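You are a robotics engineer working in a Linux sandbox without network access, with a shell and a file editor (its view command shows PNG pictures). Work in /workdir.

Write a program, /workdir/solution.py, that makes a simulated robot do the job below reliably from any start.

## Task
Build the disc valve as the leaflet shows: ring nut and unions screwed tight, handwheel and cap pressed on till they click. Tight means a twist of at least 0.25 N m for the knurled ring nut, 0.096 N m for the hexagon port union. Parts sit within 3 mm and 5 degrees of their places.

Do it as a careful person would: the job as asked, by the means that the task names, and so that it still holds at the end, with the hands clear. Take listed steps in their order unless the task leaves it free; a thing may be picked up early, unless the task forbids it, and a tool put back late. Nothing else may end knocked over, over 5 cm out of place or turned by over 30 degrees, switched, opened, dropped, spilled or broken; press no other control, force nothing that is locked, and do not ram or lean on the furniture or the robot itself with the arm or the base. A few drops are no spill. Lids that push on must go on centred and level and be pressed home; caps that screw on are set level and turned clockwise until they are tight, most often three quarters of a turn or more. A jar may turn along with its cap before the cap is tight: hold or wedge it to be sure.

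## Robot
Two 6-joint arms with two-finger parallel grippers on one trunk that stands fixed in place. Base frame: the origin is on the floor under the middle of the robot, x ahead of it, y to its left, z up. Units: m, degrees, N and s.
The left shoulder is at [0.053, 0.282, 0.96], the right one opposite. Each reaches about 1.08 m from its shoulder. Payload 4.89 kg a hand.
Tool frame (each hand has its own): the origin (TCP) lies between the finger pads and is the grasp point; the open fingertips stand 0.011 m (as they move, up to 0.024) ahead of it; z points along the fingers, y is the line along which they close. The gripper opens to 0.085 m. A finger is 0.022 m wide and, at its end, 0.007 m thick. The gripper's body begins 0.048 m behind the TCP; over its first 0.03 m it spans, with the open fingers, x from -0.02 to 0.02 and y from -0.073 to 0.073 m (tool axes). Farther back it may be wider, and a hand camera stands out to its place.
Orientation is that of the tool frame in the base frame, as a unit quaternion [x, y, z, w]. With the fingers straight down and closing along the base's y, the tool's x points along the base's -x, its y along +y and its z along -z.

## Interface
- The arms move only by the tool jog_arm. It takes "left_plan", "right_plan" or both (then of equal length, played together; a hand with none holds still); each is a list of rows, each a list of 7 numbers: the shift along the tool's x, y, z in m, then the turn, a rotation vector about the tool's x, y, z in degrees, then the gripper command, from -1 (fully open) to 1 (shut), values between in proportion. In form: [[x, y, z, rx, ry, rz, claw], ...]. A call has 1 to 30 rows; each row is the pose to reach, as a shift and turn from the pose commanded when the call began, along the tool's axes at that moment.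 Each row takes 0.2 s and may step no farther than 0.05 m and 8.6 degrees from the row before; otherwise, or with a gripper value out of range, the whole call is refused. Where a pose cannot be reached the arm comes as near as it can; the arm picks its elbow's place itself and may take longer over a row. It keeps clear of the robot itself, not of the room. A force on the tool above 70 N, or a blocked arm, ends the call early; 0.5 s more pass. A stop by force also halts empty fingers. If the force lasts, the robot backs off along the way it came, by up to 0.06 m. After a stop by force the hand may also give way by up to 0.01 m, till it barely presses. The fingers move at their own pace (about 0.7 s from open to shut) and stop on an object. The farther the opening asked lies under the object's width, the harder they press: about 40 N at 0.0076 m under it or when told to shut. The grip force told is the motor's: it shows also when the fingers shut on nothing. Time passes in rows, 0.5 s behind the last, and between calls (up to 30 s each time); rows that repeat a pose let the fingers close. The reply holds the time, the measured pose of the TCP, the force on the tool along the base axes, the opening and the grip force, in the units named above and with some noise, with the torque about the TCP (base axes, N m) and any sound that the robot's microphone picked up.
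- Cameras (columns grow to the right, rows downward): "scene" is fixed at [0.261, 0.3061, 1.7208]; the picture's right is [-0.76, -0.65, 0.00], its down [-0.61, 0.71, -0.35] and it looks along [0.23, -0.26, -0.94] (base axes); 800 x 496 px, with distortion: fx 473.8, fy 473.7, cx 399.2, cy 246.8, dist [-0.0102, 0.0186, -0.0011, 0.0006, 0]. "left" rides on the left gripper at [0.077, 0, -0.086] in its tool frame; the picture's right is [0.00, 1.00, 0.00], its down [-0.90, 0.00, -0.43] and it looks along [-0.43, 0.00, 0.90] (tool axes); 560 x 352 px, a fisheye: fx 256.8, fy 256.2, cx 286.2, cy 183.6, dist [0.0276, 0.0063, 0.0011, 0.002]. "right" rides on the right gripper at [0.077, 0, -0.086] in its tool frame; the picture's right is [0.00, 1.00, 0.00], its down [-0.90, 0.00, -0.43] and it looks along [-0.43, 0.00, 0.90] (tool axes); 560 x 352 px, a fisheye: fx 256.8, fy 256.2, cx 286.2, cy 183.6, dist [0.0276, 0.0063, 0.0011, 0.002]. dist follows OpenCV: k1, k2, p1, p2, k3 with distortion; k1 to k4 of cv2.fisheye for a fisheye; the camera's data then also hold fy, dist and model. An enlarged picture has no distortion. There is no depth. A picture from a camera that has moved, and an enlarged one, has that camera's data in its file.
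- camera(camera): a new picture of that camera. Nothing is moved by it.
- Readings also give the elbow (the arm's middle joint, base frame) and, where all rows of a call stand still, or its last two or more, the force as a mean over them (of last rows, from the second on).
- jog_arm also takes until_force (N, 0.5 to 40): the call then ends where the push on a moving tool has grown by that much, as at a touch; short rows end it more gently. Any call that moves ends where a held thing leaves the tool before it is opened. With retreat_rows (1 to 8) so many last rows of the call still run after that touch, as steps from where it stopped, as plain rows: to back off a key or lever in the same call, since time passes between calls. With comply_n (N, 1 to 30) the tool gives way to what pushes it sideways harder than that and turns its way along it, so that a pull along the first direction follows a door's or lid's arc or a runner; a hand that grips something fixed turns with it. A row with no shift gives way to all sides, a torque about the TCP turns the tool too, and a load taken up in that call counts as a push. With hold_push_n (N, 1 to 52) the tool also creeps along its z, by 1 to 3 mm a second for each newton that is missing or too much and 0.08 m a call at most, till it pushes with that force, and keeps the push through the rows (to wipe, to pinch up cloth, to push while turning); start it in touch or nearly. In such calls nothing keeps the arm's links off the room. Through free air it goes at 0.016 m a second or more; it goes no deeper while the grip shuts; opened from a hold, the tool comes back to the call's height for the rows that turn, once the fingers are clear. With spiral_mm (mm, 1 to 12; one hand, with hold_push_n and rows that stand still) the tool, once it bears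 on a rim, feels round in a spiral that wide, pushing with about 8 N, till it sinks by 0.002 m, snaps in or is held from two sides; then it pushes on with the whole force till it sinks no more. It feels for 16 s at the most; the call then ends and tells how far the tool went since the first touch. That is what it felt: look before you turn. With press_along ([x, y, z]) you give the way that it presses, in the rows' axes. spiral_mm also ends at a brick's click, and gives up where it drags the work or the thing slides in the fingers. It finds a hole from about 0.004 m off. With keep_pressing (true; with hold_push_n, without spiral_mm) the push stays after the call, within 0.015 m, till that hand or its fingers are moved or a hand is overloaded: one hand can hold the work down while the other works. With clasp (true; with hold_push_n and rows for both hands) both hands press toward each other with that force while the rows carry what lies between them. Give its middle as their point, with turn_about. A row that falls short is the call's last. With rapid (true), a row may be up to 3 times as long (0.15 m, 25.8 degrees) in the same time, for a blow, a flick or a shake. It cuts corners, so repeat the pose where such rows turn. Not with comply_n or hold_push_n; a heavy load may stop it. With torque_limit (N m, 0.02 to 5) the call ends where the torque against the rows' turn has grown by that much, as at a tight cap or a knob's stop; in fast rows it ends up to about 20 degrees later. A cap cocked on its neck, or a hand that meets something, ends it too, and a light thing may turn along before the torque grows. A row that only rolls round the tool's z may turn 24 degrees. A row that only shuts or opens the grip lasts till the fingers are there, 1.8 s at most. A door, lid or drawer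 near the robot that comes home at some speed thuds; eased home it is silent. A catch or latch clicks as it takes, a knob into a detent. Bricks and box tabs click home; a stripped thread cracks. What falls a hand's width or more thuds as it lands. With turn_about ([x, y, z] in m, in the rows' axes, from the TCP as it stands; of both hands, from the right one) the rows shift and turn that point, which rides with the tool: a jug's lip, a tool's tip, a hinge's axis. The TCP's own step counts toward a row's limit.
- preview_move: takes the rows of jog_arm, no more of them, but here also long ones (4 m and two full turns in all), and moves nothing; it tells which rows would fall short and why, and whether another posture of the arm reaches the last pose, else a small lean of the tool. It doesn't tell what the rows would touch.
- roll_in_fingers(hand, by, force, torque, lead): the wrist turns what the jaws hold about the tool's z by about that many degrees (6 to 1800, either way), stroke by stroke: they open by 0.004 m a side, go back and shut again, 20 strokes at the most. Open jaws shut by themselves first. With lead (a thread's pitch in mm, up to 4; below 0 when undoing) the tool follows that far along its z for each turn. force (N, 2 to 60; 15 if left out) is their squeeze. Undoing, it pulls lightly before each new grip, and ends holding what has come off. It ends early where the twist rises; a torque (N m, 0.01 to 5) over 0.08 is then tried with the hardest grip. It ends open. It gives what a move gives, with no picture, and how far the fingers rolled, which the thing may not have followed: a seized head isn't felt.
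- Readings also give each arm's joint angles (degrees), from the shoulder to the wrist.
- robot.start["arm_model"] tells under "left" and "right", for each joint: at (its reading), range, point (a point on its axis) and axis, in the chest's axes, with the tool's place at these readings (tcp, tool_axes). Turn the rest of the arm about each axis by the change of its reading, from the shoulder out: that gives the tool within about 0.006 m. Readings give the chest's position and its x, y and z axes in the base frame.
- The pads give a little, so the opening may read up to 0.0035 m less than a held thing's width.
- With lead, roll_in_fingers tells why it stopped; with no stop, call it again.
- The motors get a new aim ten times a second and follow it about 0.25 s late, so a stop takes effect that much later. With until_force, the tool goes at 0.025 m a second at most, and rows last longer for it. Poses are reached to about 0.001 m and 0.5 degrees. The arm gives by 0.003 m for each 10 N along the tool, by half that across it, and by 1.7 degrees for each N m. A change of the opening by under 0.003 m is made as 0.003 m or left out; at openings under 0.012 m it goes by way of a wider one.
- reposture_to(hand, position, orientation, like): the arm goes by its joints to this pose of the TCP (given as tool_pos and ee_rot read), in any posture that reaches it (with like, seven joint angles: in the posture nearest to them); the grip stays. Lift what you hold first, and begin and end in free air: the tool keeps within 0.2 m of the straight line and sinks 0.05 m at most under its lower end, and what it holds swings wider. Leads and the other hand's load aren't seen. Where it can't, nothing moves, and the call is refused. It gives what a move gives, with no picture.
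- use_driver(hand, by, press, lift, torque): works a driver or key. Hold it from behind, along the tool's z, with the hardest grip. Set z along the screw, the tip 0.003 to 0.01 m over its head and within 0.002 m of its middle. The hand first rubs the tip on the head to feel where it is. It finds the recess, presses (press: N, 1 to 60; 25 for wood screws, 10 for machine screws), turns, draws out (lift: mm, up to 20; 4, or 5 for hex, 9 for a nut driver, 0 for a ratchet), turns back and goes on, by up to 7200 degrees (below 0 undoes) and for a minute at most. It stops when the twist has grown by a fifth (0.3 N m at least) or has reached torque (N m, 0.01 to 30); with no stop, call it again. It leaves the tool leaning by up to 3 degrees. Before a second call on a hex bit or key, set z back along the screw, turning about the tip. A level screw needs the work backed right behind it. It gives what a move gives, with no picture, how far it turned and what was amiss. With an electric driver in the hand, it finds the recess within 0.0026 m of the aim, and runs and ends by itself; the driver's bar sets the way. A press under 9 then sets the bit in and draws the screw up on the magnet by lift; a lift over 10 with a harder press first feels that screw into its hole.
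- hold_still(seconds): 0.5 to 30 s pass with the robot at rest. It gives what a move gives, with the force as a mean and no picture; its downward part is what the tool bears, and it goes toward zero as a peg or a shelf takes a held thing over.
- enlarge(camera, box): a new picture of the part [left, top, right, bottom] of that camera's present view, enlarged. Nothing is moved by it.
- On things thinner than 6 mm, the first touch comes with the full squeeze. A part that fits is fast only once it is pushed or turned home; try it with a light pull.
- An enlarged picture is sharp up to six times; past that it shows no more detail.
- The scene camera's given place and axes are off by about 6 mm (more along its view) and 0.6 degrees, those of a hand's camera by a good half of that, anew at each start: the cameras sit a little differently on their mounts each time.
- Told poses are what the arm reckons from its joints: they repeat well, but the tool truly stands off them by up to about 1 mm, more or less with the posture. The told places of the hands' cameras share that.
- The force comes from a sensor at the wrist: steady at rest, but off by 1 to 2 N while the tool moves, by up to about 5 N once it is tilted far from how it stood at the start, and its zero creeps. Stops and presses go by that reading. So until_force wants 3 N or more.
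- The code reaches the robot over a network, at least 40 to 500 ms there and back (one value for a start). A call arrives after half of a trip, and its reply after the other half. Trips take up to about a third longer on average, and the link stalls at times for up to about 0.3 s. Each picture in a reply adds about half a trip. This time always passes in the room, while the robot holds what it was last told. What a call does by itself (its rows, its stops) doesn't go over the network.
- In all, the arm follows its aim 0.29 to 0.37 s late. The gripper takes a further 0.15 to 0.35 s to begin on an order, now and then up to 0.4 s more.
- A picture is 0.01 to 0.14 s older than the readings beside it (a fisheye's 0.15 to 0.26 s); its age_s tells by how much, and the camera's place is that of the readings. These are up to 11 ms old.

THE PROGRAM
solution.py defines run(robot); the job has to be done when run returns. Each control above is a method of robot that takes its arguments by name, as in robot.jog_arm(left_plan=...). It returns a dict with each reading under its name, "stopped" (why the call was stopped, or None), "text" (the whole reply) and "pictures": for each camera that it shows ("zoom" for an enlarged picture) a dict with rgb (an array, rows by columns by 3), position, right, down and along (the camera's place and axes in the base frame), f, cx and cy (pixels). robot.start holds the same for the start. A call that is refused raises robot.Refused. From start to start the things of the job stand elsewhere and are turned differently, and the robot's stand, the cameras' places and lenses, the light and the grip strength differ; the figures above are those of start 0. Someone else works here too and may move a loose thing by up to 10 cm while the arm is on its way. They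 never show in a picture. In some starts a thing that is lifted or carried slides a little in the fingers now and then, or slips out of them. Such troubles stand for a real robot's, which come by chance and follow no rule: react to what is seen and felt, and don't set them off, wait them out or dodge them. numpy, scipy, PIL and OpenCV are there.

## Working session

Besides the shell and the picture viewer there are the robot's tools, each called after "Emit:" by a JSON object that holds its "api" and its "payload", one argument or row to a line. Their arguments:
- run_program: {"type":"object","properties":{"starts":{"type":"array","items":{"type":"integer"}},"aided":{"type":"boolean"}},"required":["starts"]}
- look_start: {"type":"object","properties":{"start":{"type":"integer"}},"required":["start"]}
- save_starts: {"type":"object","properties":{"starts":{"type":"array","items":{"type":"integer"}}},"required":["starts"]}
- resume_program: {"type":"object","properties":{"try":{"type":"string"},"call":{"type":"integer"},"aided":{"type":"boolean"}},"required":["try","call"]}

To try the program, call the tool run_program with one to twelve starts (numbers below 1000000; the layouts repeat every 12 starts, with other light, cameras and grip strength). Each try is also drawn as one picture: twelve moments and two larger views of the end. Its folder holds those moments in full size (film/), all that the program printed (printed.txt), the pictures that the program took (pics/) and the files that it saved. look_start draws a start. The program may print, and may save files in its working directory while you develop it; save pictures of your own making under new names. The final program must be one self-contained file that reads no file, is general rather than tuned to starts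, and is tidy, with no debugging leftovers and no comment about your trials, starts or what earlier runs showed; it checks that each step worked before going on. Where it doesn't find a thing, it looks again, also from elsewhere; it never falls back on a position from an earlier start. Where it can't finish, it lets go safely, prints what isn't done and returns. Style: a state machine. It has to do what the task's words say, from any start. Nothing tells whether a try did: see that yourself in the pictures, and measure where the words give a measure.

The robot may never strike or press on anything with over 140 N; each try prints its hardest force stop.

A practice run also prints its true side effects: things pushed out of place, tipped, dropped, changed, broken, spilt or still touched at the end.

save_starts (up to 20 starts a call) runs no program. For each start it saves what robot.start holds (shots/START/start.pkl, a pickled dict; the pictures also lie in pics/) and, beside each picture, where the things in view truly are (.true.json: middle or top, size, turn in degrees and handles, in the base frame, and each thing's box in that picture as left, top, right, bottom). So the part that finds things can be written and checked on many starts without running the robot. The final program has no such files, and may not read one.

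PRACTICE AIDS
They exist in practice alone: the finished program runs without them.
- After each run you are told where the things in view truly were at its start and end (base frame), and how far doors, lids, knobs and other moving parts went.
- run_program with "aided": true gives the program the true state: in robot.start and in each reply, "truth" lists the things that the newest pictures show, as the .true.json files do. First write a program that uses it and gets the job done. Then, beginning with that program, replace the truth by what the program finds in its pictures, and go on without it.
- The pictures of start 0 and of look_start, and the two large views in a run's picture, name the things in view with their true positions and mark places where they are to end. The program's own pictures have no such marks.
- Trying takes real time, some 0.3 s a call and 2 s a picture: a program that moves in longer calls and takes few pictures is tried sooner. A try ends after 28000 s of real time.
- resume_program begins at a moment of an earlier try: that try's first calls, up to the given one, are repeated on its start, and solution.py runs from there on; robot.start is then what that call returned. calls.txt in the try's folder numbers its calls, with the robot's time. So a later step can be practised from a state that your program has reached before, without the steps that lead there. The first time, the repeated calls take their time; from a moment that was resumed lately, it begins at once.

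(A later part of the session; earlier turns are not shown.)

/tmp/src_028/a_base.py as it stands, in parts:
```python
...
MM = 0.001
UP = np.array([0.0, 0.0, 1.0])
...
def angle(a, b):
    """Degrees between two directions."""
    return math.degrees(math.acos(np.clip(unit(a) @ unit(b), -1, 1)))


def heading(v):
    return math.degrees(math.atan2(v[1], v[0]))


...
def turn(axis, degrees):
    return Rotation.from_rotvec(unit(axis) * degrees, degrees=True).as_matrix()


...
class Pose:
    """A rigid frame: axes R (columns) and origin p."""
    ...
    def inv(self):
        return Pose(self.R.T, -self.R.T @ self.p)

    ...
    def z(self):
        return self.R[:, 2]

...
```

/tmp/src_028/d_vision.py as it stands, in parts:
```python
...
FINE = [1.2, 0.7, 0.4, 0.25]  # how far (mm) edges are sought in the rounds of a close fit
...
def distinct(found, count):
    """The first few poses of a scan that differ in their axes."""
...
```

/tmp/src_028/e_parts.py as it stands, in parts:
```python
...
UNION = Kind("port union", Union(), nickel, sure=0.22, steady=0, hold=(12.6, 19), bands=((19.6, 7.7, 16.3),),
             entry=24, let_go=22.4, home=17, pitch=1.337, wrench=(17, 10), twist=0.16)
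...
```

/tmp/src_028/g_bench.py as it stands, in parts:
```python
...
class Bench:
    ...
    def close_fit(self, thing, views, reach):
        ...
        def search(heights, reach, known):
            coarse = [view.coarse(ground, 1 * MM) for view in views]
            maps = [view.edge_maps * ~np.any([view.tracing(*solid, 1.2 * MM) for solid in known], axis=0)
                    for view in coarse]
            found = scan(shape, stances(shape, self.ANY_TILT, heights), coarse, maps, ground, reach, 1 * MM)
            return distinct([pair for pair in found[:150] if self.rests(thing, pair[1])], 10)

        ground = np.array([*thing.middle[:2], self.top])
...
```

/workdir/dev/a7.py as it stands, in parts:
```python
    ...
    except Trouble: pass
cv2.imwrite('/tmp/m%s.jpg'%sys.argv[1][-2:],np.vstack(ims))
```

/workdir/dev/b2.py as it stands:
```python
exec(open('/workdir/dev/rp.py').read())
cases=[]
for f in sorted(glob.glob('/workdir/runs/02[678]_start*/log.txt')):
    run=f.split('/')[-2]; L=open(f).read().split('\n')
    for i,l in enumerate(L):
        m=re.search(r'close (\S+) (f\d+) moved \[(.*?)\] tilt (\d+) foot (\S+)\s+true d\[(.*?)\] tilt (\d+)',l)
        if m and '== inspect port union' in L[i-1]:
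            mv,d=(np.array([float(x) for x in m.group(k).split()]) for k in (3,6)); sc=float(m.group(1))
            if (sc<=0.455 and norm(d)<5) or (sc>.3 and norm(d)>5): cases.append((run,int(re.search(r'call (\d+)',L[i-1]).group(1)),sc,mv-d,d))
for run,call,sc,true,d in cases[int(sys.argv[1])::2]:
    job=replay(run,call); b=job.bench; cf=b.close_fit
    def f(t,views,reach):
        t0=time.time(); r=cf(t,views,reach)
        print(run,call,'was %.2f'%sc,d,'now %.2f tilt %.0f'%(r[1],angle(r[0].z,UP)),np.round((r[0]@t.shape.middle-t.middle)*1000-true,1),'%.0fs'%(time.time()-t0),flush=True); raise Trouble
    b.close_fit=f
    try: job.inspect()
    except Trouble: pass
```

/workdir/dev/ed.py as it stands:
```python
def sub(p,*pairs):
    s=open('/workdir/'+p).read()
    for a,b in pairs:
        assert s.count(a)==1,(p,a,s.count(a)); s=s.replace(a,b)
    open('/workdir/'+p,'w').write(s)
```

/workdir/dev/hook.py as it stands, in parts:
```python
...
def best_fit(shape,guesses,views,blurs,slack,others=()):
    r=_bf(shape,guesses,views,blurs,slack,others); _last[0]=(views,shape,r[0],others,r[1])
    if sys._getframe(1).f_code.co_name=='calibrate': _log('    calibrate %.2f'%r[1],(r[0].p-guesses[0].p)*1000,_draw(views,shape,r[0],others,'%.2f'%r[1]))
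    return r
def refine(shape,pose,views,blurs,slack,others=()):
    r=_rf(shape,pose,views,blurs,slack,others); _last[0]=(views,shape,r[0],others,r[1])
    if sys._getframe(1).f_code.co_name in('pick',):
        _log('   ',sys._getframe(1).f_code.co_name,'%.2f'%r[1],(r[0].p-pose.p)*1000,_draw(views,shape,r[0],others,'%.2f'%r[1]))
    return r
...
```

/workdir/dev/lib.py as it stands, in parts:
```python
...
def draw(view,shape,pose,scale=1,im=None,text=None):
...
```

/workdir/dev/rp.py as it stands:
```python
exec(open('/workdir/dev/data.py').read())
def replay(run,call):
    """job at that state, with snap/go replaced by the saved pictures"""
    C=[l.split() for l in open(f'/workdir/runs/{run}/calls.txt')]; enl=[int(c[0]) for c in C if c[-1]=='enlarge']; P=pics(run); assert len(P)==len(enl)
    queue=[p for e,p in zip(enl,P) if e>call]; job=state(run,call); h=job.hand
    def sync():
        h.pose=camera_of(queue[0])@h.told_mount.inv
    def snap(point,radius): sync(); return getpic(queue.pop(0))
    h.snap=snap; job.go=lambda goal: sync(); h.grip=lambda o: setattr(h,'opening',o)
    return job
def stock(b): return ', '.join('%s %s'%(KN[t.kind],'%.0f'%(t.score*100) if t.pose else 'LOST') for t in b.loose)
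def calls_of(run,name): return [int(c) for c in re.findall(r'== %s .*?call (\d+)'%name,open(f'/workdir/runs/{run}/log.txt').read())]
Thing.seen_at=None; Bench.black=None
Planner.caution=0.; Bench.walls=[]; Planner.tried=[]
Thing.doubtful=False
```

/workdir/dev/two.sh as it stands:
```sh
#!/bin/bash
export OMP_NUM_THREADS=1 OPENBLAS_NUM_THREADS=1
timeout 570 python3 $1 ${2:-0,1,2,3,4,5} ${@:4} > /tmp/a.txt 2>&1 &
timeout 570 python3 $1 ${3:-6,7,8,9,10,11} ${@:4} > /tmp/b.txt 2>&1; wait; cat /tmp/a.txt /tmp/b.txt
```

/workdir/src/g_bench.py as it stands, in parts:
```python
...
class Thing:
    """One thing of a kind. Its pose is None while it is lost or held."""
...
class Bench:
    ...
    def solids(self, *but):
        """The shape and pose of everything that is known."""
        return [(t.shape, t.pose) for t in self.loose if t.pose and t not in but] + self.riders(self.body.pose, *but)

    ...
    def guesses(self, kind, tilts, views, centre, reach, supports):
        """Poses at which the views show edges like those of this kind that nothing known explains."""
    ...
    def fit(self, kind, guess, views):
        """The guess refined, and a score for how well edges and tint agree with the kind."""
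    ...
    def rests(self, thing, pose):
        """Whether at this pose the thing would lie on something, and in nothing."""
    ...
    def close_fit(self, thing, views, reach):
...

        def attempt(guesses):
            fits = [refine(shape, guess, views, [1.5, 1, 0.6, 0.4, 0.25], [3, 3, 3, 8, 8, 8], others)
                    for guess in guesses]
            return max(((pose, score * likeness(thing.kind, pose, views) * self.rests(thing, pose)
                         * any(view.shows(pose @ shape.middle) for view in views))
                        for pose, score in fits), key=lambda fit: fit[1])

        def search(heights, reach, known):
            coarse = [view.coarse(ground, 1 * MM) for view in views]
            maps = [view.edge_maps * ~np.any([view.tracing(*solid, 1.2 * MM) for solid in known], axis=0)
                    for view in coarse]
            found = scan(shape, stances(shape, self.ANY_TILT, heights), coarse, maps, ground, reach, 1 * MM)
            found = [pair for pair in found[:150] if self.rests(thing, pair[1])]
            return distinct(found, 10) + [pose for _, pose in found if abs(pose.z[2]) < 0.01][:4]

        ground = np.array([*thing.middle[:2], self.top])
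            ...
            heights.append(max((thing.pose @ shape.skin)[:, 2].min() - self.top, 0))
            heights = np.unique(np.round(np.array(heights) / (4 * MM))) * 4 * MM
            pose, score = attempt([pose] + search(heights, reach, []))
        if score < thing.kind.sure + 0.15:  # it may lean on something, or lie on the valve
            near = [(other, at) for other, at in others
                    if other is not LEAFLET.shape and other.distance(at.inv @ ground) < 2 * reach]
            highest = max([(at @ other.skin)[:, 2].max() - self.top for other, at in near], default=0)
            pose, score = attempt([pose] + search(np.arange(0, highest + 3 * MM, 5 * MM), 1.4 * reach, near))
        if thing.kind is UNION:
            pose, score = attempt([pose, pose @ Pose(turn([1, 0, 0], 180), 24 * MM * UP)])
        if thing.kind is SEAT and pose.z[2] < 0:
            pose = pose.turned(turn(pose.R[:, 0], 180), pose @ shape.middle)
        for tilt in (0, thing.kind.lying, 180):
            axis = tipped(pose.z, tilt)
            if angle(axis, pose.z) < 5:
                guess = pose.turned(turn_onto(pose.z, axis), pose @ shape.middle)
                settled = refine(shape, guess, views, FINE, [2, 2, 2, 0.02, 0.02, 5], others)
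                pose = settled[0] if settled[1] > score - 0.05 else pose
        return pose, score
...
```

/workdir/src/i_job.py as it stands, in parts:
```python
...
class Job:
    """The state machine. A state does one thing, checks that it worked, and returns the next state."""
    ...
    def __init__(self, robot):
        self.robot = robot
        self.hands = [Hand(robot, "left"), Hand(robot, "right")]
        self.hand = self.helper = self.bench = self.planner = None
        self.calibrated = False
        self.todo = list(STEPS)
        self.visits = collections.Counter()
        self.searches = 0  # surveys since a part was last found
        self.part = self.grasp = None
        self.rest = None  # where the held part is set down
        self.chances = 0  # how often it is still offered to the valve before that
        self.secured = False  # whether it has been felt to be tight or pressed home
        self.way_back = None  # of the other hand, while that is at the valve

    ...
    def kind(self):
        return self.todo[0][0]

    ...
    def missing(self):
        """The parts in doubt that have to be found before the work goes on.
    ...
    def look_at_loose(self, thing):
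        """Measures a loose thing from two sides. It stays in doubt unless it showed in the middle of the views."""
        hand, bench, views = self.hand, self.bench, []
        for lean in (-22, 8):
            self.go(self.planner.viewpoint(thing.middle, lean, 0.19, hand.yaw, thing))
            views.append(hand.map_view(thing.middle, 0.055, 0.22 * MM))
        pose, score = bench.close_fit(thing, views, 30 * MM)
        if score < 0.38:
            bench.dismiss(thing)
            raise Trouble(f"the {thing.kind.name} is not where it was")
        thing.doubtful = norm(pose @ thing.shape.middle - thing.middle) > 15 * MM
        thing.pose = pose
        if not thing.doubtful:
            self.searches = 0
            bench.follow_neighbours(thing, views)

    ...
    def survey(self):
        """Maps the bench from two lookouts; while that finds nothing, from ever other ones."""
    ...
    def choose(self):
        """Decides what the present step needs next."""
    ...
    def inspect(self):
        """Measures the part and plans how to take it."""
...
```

```bash
cd /workdir; mv runs/028_start53 runs/x028_start53; cat > dev/b3.py <<'E'
exec(open('/workdir/dev/rp.py').read())
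ims=[]
for a in sys.argv[1].split(','):
    run,call=a.split(':'); job=replay(run,int(call)); b=job.bench; cf=b.close_fit
    def f(t,views,reach):
        pose,score=cf(t,views,reach); others=b.solids(t); m=pose@t.shape.middle; out=[]
        print(a,'%.2f tilt %.0f'%(score,angle(pose.z,UP)))
        for flip in (0,180):
          for spin in (30,0):
            R=turn(UP,heading(pose.z)+flip)@turn([0,1,0],90)@turn(UP,spin)
            best=None
            for s in [(0,0,0),(1.5,0,0),(-1.5,0,0),(0,1.5,0),(0,-1.5,0),(0,0,1.5),(0,0,-1.5)]:
                g=Pose(R,m-R@t.shape.middle+turn(UP,heading(pose.z))@np.array(s)*MM)
                for nm,bl,sl in (('A',[1.5,1,.6,.4,.25],[3,3,3,8,8,8]),('B',FINE,[2,2,2,.02,.02,5]),('C',[2.5,1.5]+FINE,[2,2,2,.02,.02,5])):
                    p,sc=refine(t.shape,g,views,bl,sl,others); out.append((sc,flip,spin,s,nm,p))
        out.sort(key=lambda o:-o[0])
        for o in out[:6]: print('   %.2f'%o[0],o[1:5],np.round((o[5]@t.shape.middle-m)*1000,1),'tilt %.0f'%angle(o[5].z,UP))
        print('   centre:',[(o[1],o[2],o[4],round(o[0],2)) for o in out if o[3]==(0,0,0)])
        ims.append(np.hstack([draw(v,t.shape,p)[120:380,120:380] for p in (pose,out[0][5]) for v in views])); raise Trouble
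    b.close_fit=f
    try: job.inspect()
    except Trouble: pass
cv2.imwrite('/tmp/m%s.jpg'%sys.argv[1][-2:],np.vstack(ims))
E
dev/two.sh dev/b3.py 028_start48:204,027_start50:315,026_start12:207 027_start50:300,026_start15:402,028_start52:345; python3 -c "
import cv2,numpy as np
cv2.imwrite('/tmp/m.jpg',np.hstack([cv2.imread('/tmp/m07.jpg'),cv2.imread('/tmp/m45.jpg')]))"
```

```text
028_start48:204 0.37 tilt 80
   0.48 (0, 30, (-1.5, 0, 0), 'B') [ 1.2 -0.8 -0.5] tilt 90
   0.48 (0, 30, (1.5, 0, 0), 'C') [ 1.2 -0.8 -0.4] tilt 90
   0.48 (0, 30, (0, 1.5, 0), 'C') [ 1.2 -0.8 -0.4] tilt 90
   0.48 (0, 30, (0, -1.5, 0), 'C') [ 1.2 -0.8 -0.5] tilt 90
   0.48 (0, 30, (-1.5, 0, 0), 'C') [ 1.2 -0.8 -0.5] tilt 90
   0.48 (0, 30, (0, 0, 1.5), 'C') [ 1.2 -0.8 -0.4] tilt 90
   centre: [(0, 30, 'C', 0.47), (0, 30, 'B', 0.39), (0, 30, 'A', 0.37), (0, 0, 'A', 0.3), (0, 0, 'C', 0.26), (0, 0, 'B', 0.23), (180, 30, 'A', 0.22), (180, 30, 'C', 0.22), (180, 30, 'B', 0.21), (180, 0, 'A', 0.17), (180, 0, 'B', 0.16), (180, 0, 'C', 0.13)]
027_start50:315 0.38 tilt 90
   0.40 (0, 30, (0, 0, 0), 'C') [-0. -0.  0.] tilt 90
   0.40 (0, 30, (0, 1.5, 0), 'C') [-0. -0. -0.] tilt 90
   0.39 (0, 30, (0, 0, 0), 'B') [-0. -0.  0.] tilt 90
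   0.39 (0, 30, (0, -1.5, 0), 'B') [-0. -0. -0.] tilt 90
   0.39 (0, 30, (-1.5, 0, 0), 'C') [-0. -0. -0.] tilt 90
   0.39 (0, 30, (0, -1.5, 0), 'C') [-0. -0. -0.] tilt 90
   centre: [(0, 30, 'C', 0.4), (0, 30, 'B', 0.39), (0, 30, 'A', 0.39), (0, 0, 'A', 0.37), (0, 0, 'C', 0.29), (180, 30, 'B', 0.27), (180, 30, 'A', 0.22), (0, 0, 'B', 0.2), (180, 0, 'C', 0.18), (180, 0, 'A', 0.17), (180, 0, 'B', 0.15), (180, 30, 'C', 0.15)]
026_start12:207 0.44 tilt 90
   0.45 (0, 0, (1.5, 0, 0), 'A') [0. 0. 0.] tilt 90
   0.45 (0, 0, (0, 0, 0), 'A') [ 0.  0. -0.] tilt 90
   0.45 (0, 0, (0, 0, -1.5), 'A') [-0.  0. -0.] tilt 90
   0.44 (0, 30, (0, 0, 1.5), 'B') [ 0.   0.1 -0. ] tilt 90
   0.44 (0, 30, (1.5, 0, 0), 'B') [ 0.1  0.1 -0. ] tilt 90
   0.44 (0, 30, (-1.5, 0, 0), 'C') [ 0.   0.1 -0. ] tilt 90
   centre: [(0, 0, 'A', 0.45), (0, 30, 'C', 0.44), (0, 30, 'B', 0.44), (0, 30, 'A', 0.44), (180, 30, 'C', 0.29), (0, 0, 'B', 0.27), (0, 0, 'C', 0.27), (180, 30, 'A', 0.24), (180, 30, 'B', 0.24), (180, 0, 'A', 0.23), (180, 0, 'B', 0.19), (180, 0, 'C', 0.18)]
027_start50:300 0.41 tilt 90
   0.42 (0, 30, (0, 0, 0), 'A') [-0. -0.  0.] tilt 90
   0.41 (0, 30, (1.5, 0, 0), 'A') [-0. -0.  0.] tilt 90
   0.41 (0, 30, (0, -1.5, 0), 'A') [-0. -0.  0.] tilt 90
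   0.41 (0, 30, (0, 0, -1.5), 'A') [-0. -0.  0.] tilt 90
   0.41 (0, 30, (-1.5, 0, 0), 'A') [-0. -0.  0.] tilt 90
   0.41 (0, 30, (0, 0, 1.5), 'A') [-0. -0.  0.] tilt 90
   centre: [(0, 30, 'A', 0.42), (0, 30, 'B', 0.39), (0, 30, 'C', 0.39), (0, 0, 'A', 0.34), (180, 30, 'A', 0.29), (0, 0, 'B', 0.28), (180, 30, 'C', 0.28), (180, 30, 'B', 0.27), (0, 0, 'C', 0.23), (180, 0, 'A', 0.22), (180, 0, 'B', 0.2), (180, 0, 'C', 0.17)]
026_start15:402 0.45 tilt 90
   0.46 (0, 30, (0, 1.5, 0), 'A') [ 0.1  0.  -0. ] tilt 89
   0.45 (0, 30, (0, 0, 0), 'A') [-0.1 -0.1 -0.1] tilt 90
   0.45 (0, 30, (0, 0, 1.5), 'A') [ 0. -0. -0.] tilt 90
   0.45 (0, 30, (-1.5, 0, 0), 'A') [-0.1 -0.1 -0.1] tilt 90
   0.45 (0, 0, (0, 0, -1.5), 'A') [ 0.1  0.  -0. ] tilt 89
   0.45 (0, 30, (0, 0, -1.5), 'A') [ 0.1  0.  -0. ] tilt 90
   centre: [(0, 30, 'A', 0.45), (0, 30, 'C', 0.43), (0, 0, 'A', 0.43), (0, 30, 'B', 0.43), (180, 30, 'A', 0.37), (180, 30, 'C', 0.37), (0, 0, 'B', 0.29), (180, 30, 'B', 0.27), (180, 0, 'C', 0.26), (0, 0, 'C', 0.22), (180, 0, 'A', 0.18), (180, 0, 'B', 0.17)]
028_start52:345 0.45 tilt 90
   0.45 (0, 30, (0, 0, 1.5), 'A') [ 0. -0.  0.] tilt 90
   0.45 (0, 0, (0, 0, 0), 'A') [ 0.  0. -0.] tilt 90
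   0.45 (0, 30, (-1.5, 0, 0), 'A') [ 0.  0. -0.] tilt 90
   0.45 (0, 30, (0, 0, -1.5), 'B') [ 0. -0. -0.] tilt 90
   0.45 (0, 30, (0, 0, -1.5), 'C') [ 0. -0. -0.] tilt 90
   0.45 (0, 0, (0, 0, -1.5), 'A') [ 0.  0. -0.] tilt 90
   centre: [(0, 0, 'A', 0.45), (0, 30, 'A', 0.44), (0, 30, 'C', 0.44), (0, 30, 'B', 0.44), (180, 30, 'C', 0.34), (180, 30, 'B', 0.28), (0, 0, 'C', 0.27), (0, 0, 'B', 0.27), (180, 30, 'A', 0.26), (180, 0, 'C', 0.19), (180, 0, 'A', 0.19), (180, 0, 'B', 0.17)]
```

View /tmp/m.jpg

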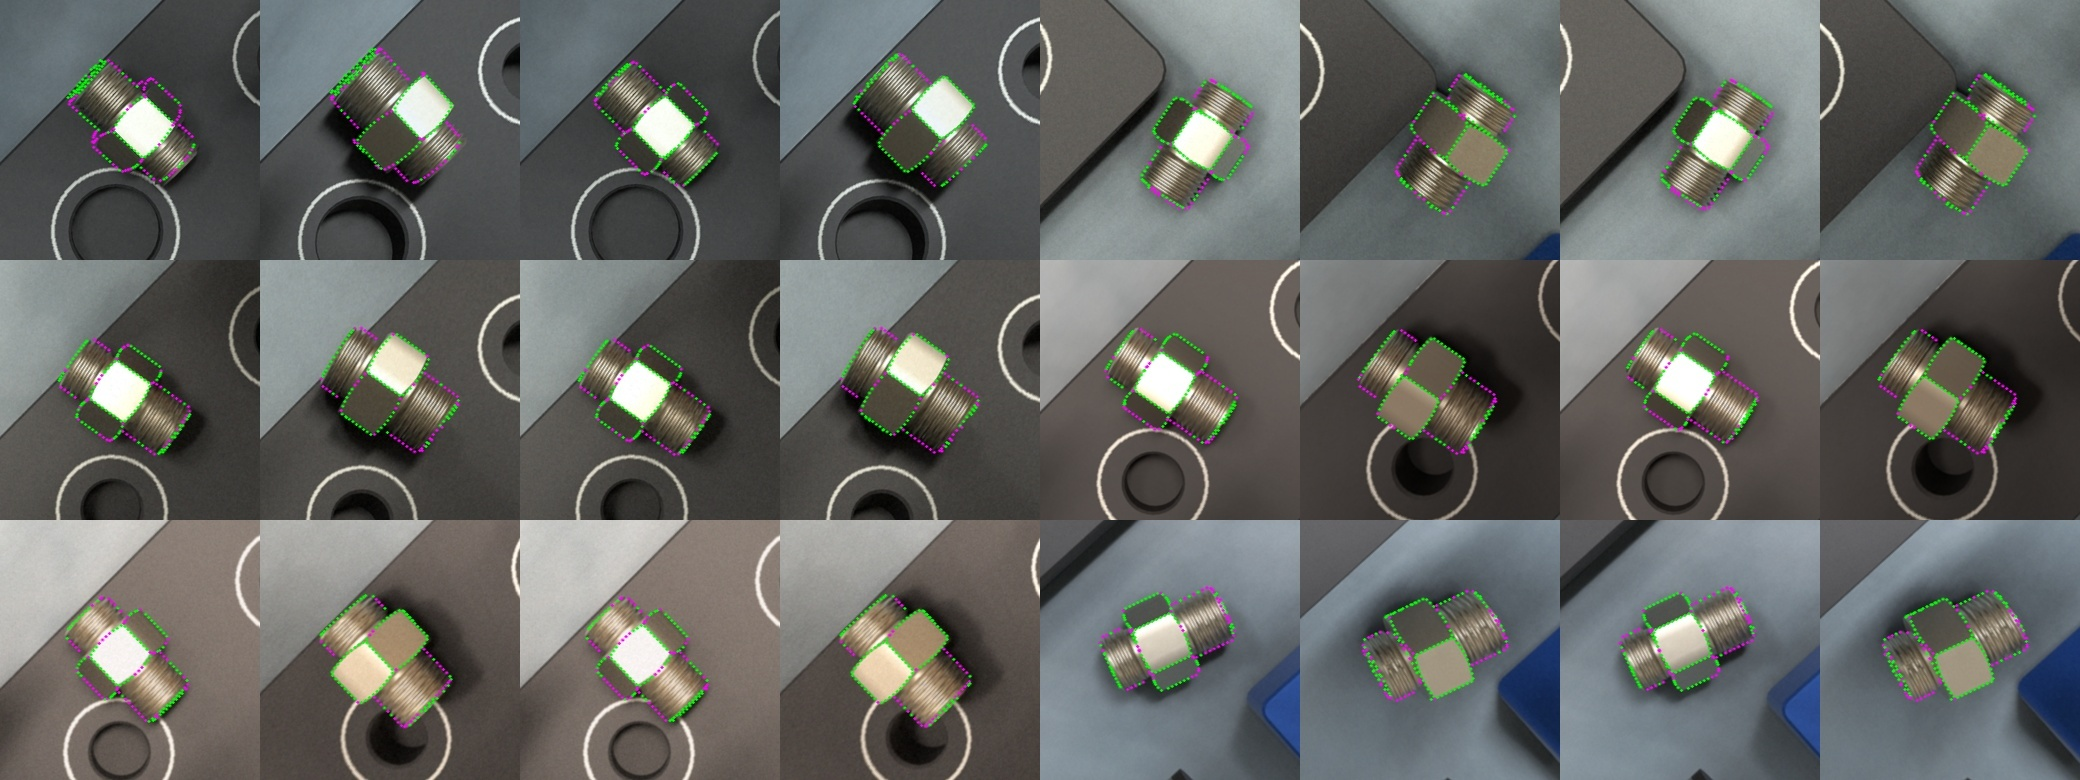

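```bash
cd /workdir; cat > /tmp/e1.py <<'E'
exec(open('/workdir/dev/ed.py').read())
sub('src/g_bench.py',
('''            found = [pair for pair in found[:150] if self.rests(thing, pair[1])]
            return distinct(found, 10) + [pose for _, pose in found if abs(pose.z[2]) < 0.01][:4]
''','''            return distinct([pair for pair in found[:150] if self.rests(thing, pair[1])], 10)
'''),
('''        if thing.kind is UNION:
            pose, score = attempt([pose, pose @ Pose(turn([1, 0, 0], 180), 24 * MM * UP)])
''','''        if thing.kind is UNION:  # it may be the other way round, or lie on a flat of its hexagon
            flats = [turn(UP, heading(pose.z) + end) @ turn([0, 1, 0], 90) @ turn(UP, 30) for end in (0, 180)]
            flat = best_fit(shape, [Pose(R, pose @ shape.middle - R @ shape.middle) for R in flats], views,
                            [2.5, 1.5] + FINE, [2, 2, 2, 0.02, 0.02, 5], others)[0]
            pose, score = attempt([pose, flat, pose @ Pose(turn([1, 0, 0], 180), 24 * MM * UP)])
'''))
sub('src/i_job.py',('''        if score < 0.38:
''','''        if score < min(thing.kind.sure + 0.11, 0.38):
'''))
E
python3 /tmp/e1.py; dev/mk.sh; dev/two.sh dev/b2.py 0 1
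```

```text
2389 solution.py
026_start12 192 was 0.43 [ 0.2 -0.7  1.3] now 0.42 tilt 90 [ 0.4 -1.5  2. ] 3s
026_start15 402 was 0.43 [ 0.2 -0.3 -0.2] now 0.45 tilt 90 [-0.1 -0.2  0.6] 3s
026_start30 235 was 0.41 [-0.  -0.4  1.4] now 0.47 tilt 90 [ 0.8 -0.1  0. ] 2s
027_start50 315 was 0.42 [-0.2  0.2 -0.2] now 0.39 tilt 90 [-1.2 -0.5  1.3] 3s
028_start46 498 was 0.32 [373.2 100.5  -9.5] now 0.15 tilt 90 [369.5 102.8 -15.8] 22s
028_start46 643 was 0.37 [134.9 231.7 -12.3] now 0.13 tilt 83 [149.5 166.6   8.6] 24s
028_start52 345 was 0.39 [-0.  -0.1 -0.3] now 0.45 tilt 90 [ 0.1 -0.3  0.3] 4s
028_start54 367 was 0.44 [-229.5  103.1  -18.2] now 0.17 tilt 65 [-223.   105.9  -20.8] 20s
026_start12 207 was 0.45 [-0.9 -0.1  0.5] now 0.44 tilt 90 [-0.5 -1.   0.3] 3s
026_start30 230 was 0.45 [ 0.  -0.2  1.9] now 0.46 tilt 90 [  7.3 -26.8   1.1] 2s
027_start50 300 was 0.43 [0.7 0.3 0.3] now 0.41 tilt 90 [0.9 0.4 1.1] 3s
028_start46 430 was 0.37 [144.4 236.7 -17.9] now 0.00 tilt 22 [215.2 234.3 -18.8] 22s
028_start46 597 was 0.39 [-188.7 -259.   -12.8] now 0.12 tilt 58 [-243.  -270.6  -16.3] 23s
028_start48 204 was 0.39 [-1.7  1.6  0.8] now 0.37 tilt 81 [-1.1  1.6  1.2] 3s
028_start52 360 was 0.45 [0.1 0.5 0.5] now 0.49 tilt 90 [-0.2 -0.1  0.6] 2s
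028_start57 191 was 0.45 [ 0.1 -0.9  0.3] now 0.49 tilt 90 [-0.6  0.4  0.7] 2s
```

```bash
cd /workdir; cat > /tmp/e1.py <<'E'
exec(open('/workdir/dev/ed.py').read())
sub('src/g_bench.py',
('''            flat = best_fit(shape, [Pose(R, pose @ shape.middle - R @ shape.middle) for R in flats], views,
                            [2.5, 1.5] + FINE, [2, 2, 2, 0.02, 0.02, 5], others)[0]
''','''            flats = [Pose(R, pose @ shape.middle - R @ shape.middle + side * MM * axis)
                     for R in flats for axis in R.T for side in (-1.5, 1.5)]
            flat = best_fit(shape, flats, views, [1.5] + FINE, [2, 2, 2, 0.02, 0.02, 5], others)[0]
'''))
E
python3 /tmp/e1.py; dev/mk.sh; sed -i 's/ or (sc>.3 and norm(d)>5)//; s/sc<=0.455/sc<=0.475/' dev/b2.py;  dev/two.sh dev/b2.py 0 1
```

```text
2390 solution.py
026_start12 192 was 0.43 [ 0.2 -0.7  1.3] now 0.50 tilt 90 [-0.2 -0.9  1. ] 3s
026_start15 364 was 0.46 [ 0.2 -0.3 -0.1] now 0.47 tilt 90 [ 0.1 -0.1  0.2] 3s
026_start25 237 was 0.46 [ 0.5 -0.   0.9] now 0.53 tilt 90 [ 0.5 -0.2  1.4] 3s
026_start30 230 was 0.45 [ 0.  -0.2  1.9] now 0.46 tilt 90 [  7.3 -26.8   1.1] 2s
026_start30 249 was 0.46 [ 0.4 -0.5  1.6] now 0.61 tilt 0 [ 1.  -0.3  0.9] 1s
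027_start42 204 was 0.46 [-0.3  0.1  0.3] now 0.48 tilt 90 [-1.1 -0.6  0. ] 3s
027_start47 313 was 0.47 [ 0.1  0.5 -0.1] now 0.48 tilt 90 [-0.3  0.1 -0.3] 2s
027_start50 315 was 0.42 [-0.2  0.2 -0.2] now 0.39 tilt 90 [-1.2 -0.6  1.3] 3s
028_start48 204 was 0.39 [-1.7  1.6  0.8] now 0.38 tilt 81 [-1.   1.6  1.2] 3s
028_start52 345 was 0.39 [-0.  -0.1 -0.3] now 0.45 tilt 90 [ 0.1 -0.3  0.3] 4s
028_start54 264 was 0.46 [0.8 0.3 0.9] now 0.45 tilt 90 [ 0.1 -0.9  1.6] 2s
028_start57 191 was 0.45 [ 0.1 -0.9  0.3] now 0.49 tilt 90 [-0.6  0.4  0.7] 2s
026_start12 207 was 0.45 [-0.9 -0.1  0.5] now 0.44 tilt 90 [-0.5 -1.   0.3] 3s
026_start15 402 was 0.43 [ 0.2 -0.3 -0.2] now 0.45 tilt 90 [-0.1 -0.1  0.6] 3s
026_start29 207 was 0.46 [-0.4 -0.   0.9] now 0.49 tilt 90 [-1.8  0.8  1.3] 3s
026_start30 235 was 0.41 [-0.  -0.4  1.4] now 0.48 tilt 90 [ 0.8 -0.1  0. ] 2s
026_start35 206 was 0.47 [-0.3 -0.   1.3] now 0.46 tilt 90 [ 0.8 -0.2  1.2] 3s
027_start45 193 was 0.47 [-0.2  0.3 -0.2] now 0.51 tilt 90 [ 0.4 -0.9  0.1] 2s
027_start50 300 was 0.43 [0.7 0.3 0.3] now 0.41 tilt 90 [0.9 0.4 1.1] 3s
028_start46 244 was 0.47 [0.3 0.2 0.5] now 0.47 tilt 90 [-0.3  0.6  1.2] 3s
028_start52 194 was 0.47 [0.2 0.6 0.3] now 0.45 tilt 90 [-0.2  0.1  1. ] 3s
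028_start52 360 was 0.45 [0.1 0.5 0.5] now 0.49 tilt 90 [-0.2 -0.1  0.6] 2s
028_start54 429 was 0.47 [-0.1 -0.6  0.6] now 0.46 tilt 90 [-0.2 -0.2  0.6] 3s
```

```bash
cd /workdir; cat > /tmp/q2.py <<'E'
exec(open('/workdir/dev/rp.py').read())
_bf=best_fit; _lk=likeness
def best_fit(shape,guesses,views,blurs,slack,others=()):
    rs=[refine(shape,g,views,blurs,slack,others) for g in guesses]; print('  flats',[round(r[1],2) for r in rs],'heading',[round(heading(g.z)) for g in guesses[::6]]); return max(rs,key=lambda r:r[1])
def likeness(k,p,v):
    r=_lk(k,p,v); print('   lk %.2f tilt %.0f head %.0f'%(r,angle(p.z,UP),heading(p.z)),'%.2f'%refine(k.shape,p,v,[.25],[.01]*6)[1]); return r
for run,call in (('028_start48',204),):
    job=replay(run,call); b=job.bench; cf=b.close_fit
    def f(t,views,reach):
        r=cf(t,views,reach); print(r[1]); raise Trouble
    b.close_fit=f
    try: job.inspect()
    except Trouble: pass
E
python3 /tmp/q2.py
```

```text
   lk 1.00 tilt 95 head 136 0.31
   lk 1.00 tilt 95 head 135 0.38
   lk 1.00 tilt 84 head 137 0.40
   lk 1.00 tilt 103 head -39 0.27
   lk 1.00 tilt 80 head 12 0.17
   lk 1.00 tilt 21 head 86 0.12
   lk 1.00 tilt 80 head -35 0.15
   lk 1.00 tilt 85 head 39 0.15
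   lk 1.00 tilt 161 head -89 0.15
   lk 1.00 tilt 81 head -134 0.13
   lk 1.00 tilt 105 head -118 0.18
   lk 1.00 tilt 28 head 174 0.10
  flats [0.47, 0.48, 0.47, 0.48, 0.47, 0.48, 0.22, 0.21, 0.21, 0.22, 0.21, 0.28] heading [137, -43]
   lk 1.00 tilt 80 head 139 0.37
   lk 1.00 tilt 81 head 139 0.38
   lk 1.00 tilt 103 head -39 0.27
0.383775185376519
```

```bash
cd /workdir; cat > /tmp/e1.py <<'E'
exec(open('/workdir/dev/ed.py').read())
sub('src/g_bench.py',
('''        def attempt(guesses):
            fits = [refine(shape, guess, views, [1.5, 1, 0.6, 0.4, 0.25], [3, 3, 3, 8, 8, 8], others)
                    for guess in guesses]
''','''        def attempt(guesses, tilt=8):
            fits = [refine(shape, guess, views, [1.5, 1, 0.6, 0.4, 0.25], [3, 3, 3, tilt, tilt, 8], others)
                    for guess in guesses]
'''),
('''            flat = best_fit(shape, flats, views, [1.5] + FINE, [2, 2, 2, 0.02, 0.02, 5], others)[0]
            pose, score = attempt([pose, flat, pose @ Pose(turn([1, 0, 0], 180), 24 * MM * UP)])
''','''            pose, score = max(attempt([pose, pose @ Pose(turn([1, 0, 0], 180), 24 * MM * UP)]), attempt(flats, 0.02),
                              key=lambda fit: fit[1])
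'''))
E
python3 /tmp/e1.py; dev/mk.sh;  dev/two.sh dev/b2.py 0 1; awk 'length>120{print FILENAME": "FNR}' src/*.py
```

```text
2390 solution.py
026_start12 192 was 0.43 [ 0.2 -0.7  1.3] now 0.42 tilt 90 [ 0.4 -1.5  2. ] 3s
026_start15 364 was 0.46 [ 0.2 -0.3 -0.1] now 0.48 tilt 90 [ 0.  -0.   0.3] 3s
026_start25 237 was 0.46 [ 0.5 -0.   0.9] now 0.53 tilt 90 [ 0.5 -0.2  1.4] 3s
026_start30 230 was 0.45 [ 0.  -0.2  1.9] now 0.46 tilt 90 [  7.3 -26.8   1.1] 2s
026_start30 249 was 0.46 [ 0.4 -0.5  1.6] now 0.61 tilt 0 [ 1.  -0.3  0.9] 1s
027_start42 204 was 0.46 [-0.3  0.1  0.3] now 0.48 tilt 90 [-1.1 -0.6  0. ] 3s
027_start47 313 was 0.47 [ 0.1  0.5 -0.1] now 0.48 tilt 90 [-0.3  0.1 -0.3] 3s
027_start50 315 was 0.42 [-0.2  0.2 -0.2] now 0.40 tilt 90 [-1.2 -0.6  1.3] 3s
028_start48 204 was 0.39 [-1.7  1.6  0.8] now 0.48 tilt 90 [0.  0.7 0.8] 3s
028_start52 345 was 0.39 [-0.  -0.1 -0.3] now 0.45 tilt 90 [ 0.1 -0.3  0.3] 4s
028_start54 264 was 0.46 [0.8 0.3 0.9] now 0.45 tilt 90 [ 0.1 -0.9  1.6] 2s
028_start57 191 was 0.45 [ 0.1 -0.9  0.3] now 0.49 tilt 90 [-0.6  0.4  0.7] 2s
026_start12 207 was 0.45 [-0.9 -0.1  0.5] now 0.44 tilt 90 [-0.5 -1.   0.3] 3s
026_start15 402 was 0.43 [ 0.2 -0.3 -0.2] now 0.45 tilt 90 [-0.1 -0.2  0.6] 3s
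026_start29 207 was 0.46 [-0.4 -0.   0.9] now 0.49 tilt 90 [-1.8  0.8  1.3] 3s
026_start30 235 was 0.41 [-0.  -0.4  1.4] now 0.47 tilt 90 [ 0.8 -0.1  0. ] 2s
026_start35 206 was 0.47 [-0.3 -0.   1.3] now 0.46 tilt 90 [ 0.9 -0.2  1.2] 3s
027_start45 193 was 0.47 [-0.2  0.3 -0.2] now 0.51 tilt 90 [ 0.4 -0.9  0.1] 2s
027_start50 300 was 0.43 [0.7 0.3 0.3] now 0.41 tilt 90 [0.9 0.4 1.1] 3s
028_start46 244 was 0.47 [0.3 0.2 0.5] now 0.47 tilt 90 [-0.3  0.6  1.2] 3s
028_start52 194 was 0.47 [0.2 0.6 0.3] now 0.45 tilt 90 [-0.2  0.1  1. ] 3s
028_start52 360 was 0.45 [0.1 0.5 0.5] now 0.49 tilt 90 [-0.2 -0.1  0.6] 2s
028_start54 429 was 0.47 [-0.1 -0.6  0.6] now 0.46 tilt 90 [-0.2 -0.1  0.6] 3s
```

```bash
cd /workdir; cat > /tmp/e1.py <<'E'
exec(open('/workdir/dev/ed.py').read())
sub('src/g_bench.py',
('''            flats = [Pose(R, pose @ shape.middle - R @ shape.middle + side * MM * axis)
                     for R in flats for axis in R.T for side in (-1.5, 1.5)]
            pose, score = max(attempt([pose, pose @ Pose(turn([1, 0, 0], 180), 24 * MM * UP)]), attempt(flats, 0.02),
                              key=lambda fit: fit[1])
''','''            flat = attempt([Pose(R, pose @ shape.middle - R @ shape.middle + side * MM * axis)
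                            for R in flats for axis in R.T for side in (-1.5, 1.5)], 0.02)
            upended = pose @ Pose(turn([1, 0, 0], 180), 24 * MM * UP)
            pose, score = max(flat, attempt([pose, upended, flat[0]]), key=lambda fit: fit[1])
'''))
E
python3 /tmp/e1.py; dev/mk.sh;  dev/two.sh dev/b2.py 0 1 | awk '{print $1,$2,$4,$(NF-8),$(NF-7),$(NF-6),$(NF-5),$(NF-4),$(NF-3),$(NF-2),$(NF-1)}'; awk 'length>120{print FILENAME": "FNR}' src/*.py
```

```text
2390 solution.py
026_start12 192 0.43 now 0.49 tilt 90 [-0.2 -0.9 1. ]
026_start15 364 0.46 now 0.48 tilt 90 [ 0. -0. 0.3]
026_start25 237 0.46 now 0.53 tilt 90 [ 0.5 -0.2 1.4]
026_start30 230 0.45 now 0.46 tilt 90 [ 7.3 -26.8 1.1]
026_start30 249 0.46 now 0.61 tilt 0 [ 1. -0.3 0.9]
027_start42 204 0.46 now 0.48 tilt 90 [-1.1 -0.6 0. ]
027_start47 313 0.47 -0.1] now 0.49 tilt 90 [-0.3 0.1 -0.3]
027_start50 315 0.42 -0.2] now 0.40 tilt 90 [-1.2 -0.6 1.3]
028_start48 204 0.39 0.8] now 0.48 tilt 90 [0. 0.7 0.8]
028_start52 345 0.39 now 0.45 tilt 90 [ 0.1 -0.3 0.3]
028_start54 264 0.46 now 0.45 tilt 90 [ 0.1 -0.9 1.6]
028_start57 191 0.45 0.3] now 0.49 tilt 90 [-0.6 0.4 0.7]
026_start12 207 0.45 0.5] now 0.44 tilt 90 [-0.5 -1. 0.3]
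026_start15 402 0.43 -0.2] now 0.45 tilt 90 [-0.1 -0.2 0.6]
026_start29 207 0.46 0.9] now 0.49 tilt 90 [-1.8 0.8 1.3]
026_start30 235 0.41 0.48 tilt 90 [ 0.8 -0.1 0. ]
026_start35 206 0.47 now 0.46 tilt 90 [ 0.9 -0.2 1.2]
027_start45 193 0.47 now 0.51 tilt 90 [ 0.4 -0.9 0.1]
027_start50 300 0.43 0.3] now 0.41 tilt 90 [0.9 0.4 1.1]
028_start46 244 0.47 0.5] now 0.47 tilt 90 [-0.3 0.6 1.2]
028_start52 194 0.47 now 0.45 tilt 90 [-0.2 0.1 1. ]
028_start52 360 0.45 0.5] now 0.49 tilt 90 [-0.2 -0.1 0.6]
028_start54 429 0.47 0.6] now 0.46 tilt 90 [-0.2 -0.1 0.6]
```

```bash
cd /workdir; cat > /tmp/q2.py <<'E'
exec(open('/workdir/dev/rp.py').read())
for run,call in (('028_start54',17),('028_start48',217),('028_start48',271),('028_start46',394))[int(sys.argv[1])::2]:
    job=replay(run,call); b=job.bench
    for t in b.loose: t.doubtful=t.pose is None
    print(run,call,'searches',job.searches)
    s=job.survey(); print(s.__name__,stock(b),[(KN[t.kind],t.pose and np.round(b.body.pose.inv@t.middle*1000)) for t in job.missing()]); print(job.choose().__name__,flush=True)
E
dev/two.sh /tmp/q2.py 0 1
```

```text
028_start54 17 searches 0
choose leaflet 69, body 66, case 87, big 69, small 48, wheel 61, bonnet 52, ring 50, nut 82, seat 62, spindle 45, bearing 50, plug 35, cap 57, union 37, union 29 [('union', array([113.,  96.,  10.])), ('union', array([67., 63., 10.]))]
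confirm
028_start48 271 searches 0
choose leaflet 62, body 73, case 84, big 78, small 59, wheel 67, ring 55, plug 48, cap 63, union 30, union 57 [('union', array([-58.,  14.,  38.]))]
confirm
028_start48 217 searches 0
choose leaflet 61, body 75, case 83, big 79, small 58, wheel 67, ring 53, plug 48, cap 62, union 36, union 56 []
inspect
028_start46 394 searches 0
choose leaflet 61, body 75, case 84, big 76, small 51, wheel 60, ring 47, plug 37, cap 67, union 41 [('union', array([-26., 186.,  14.]))]
confirm
```

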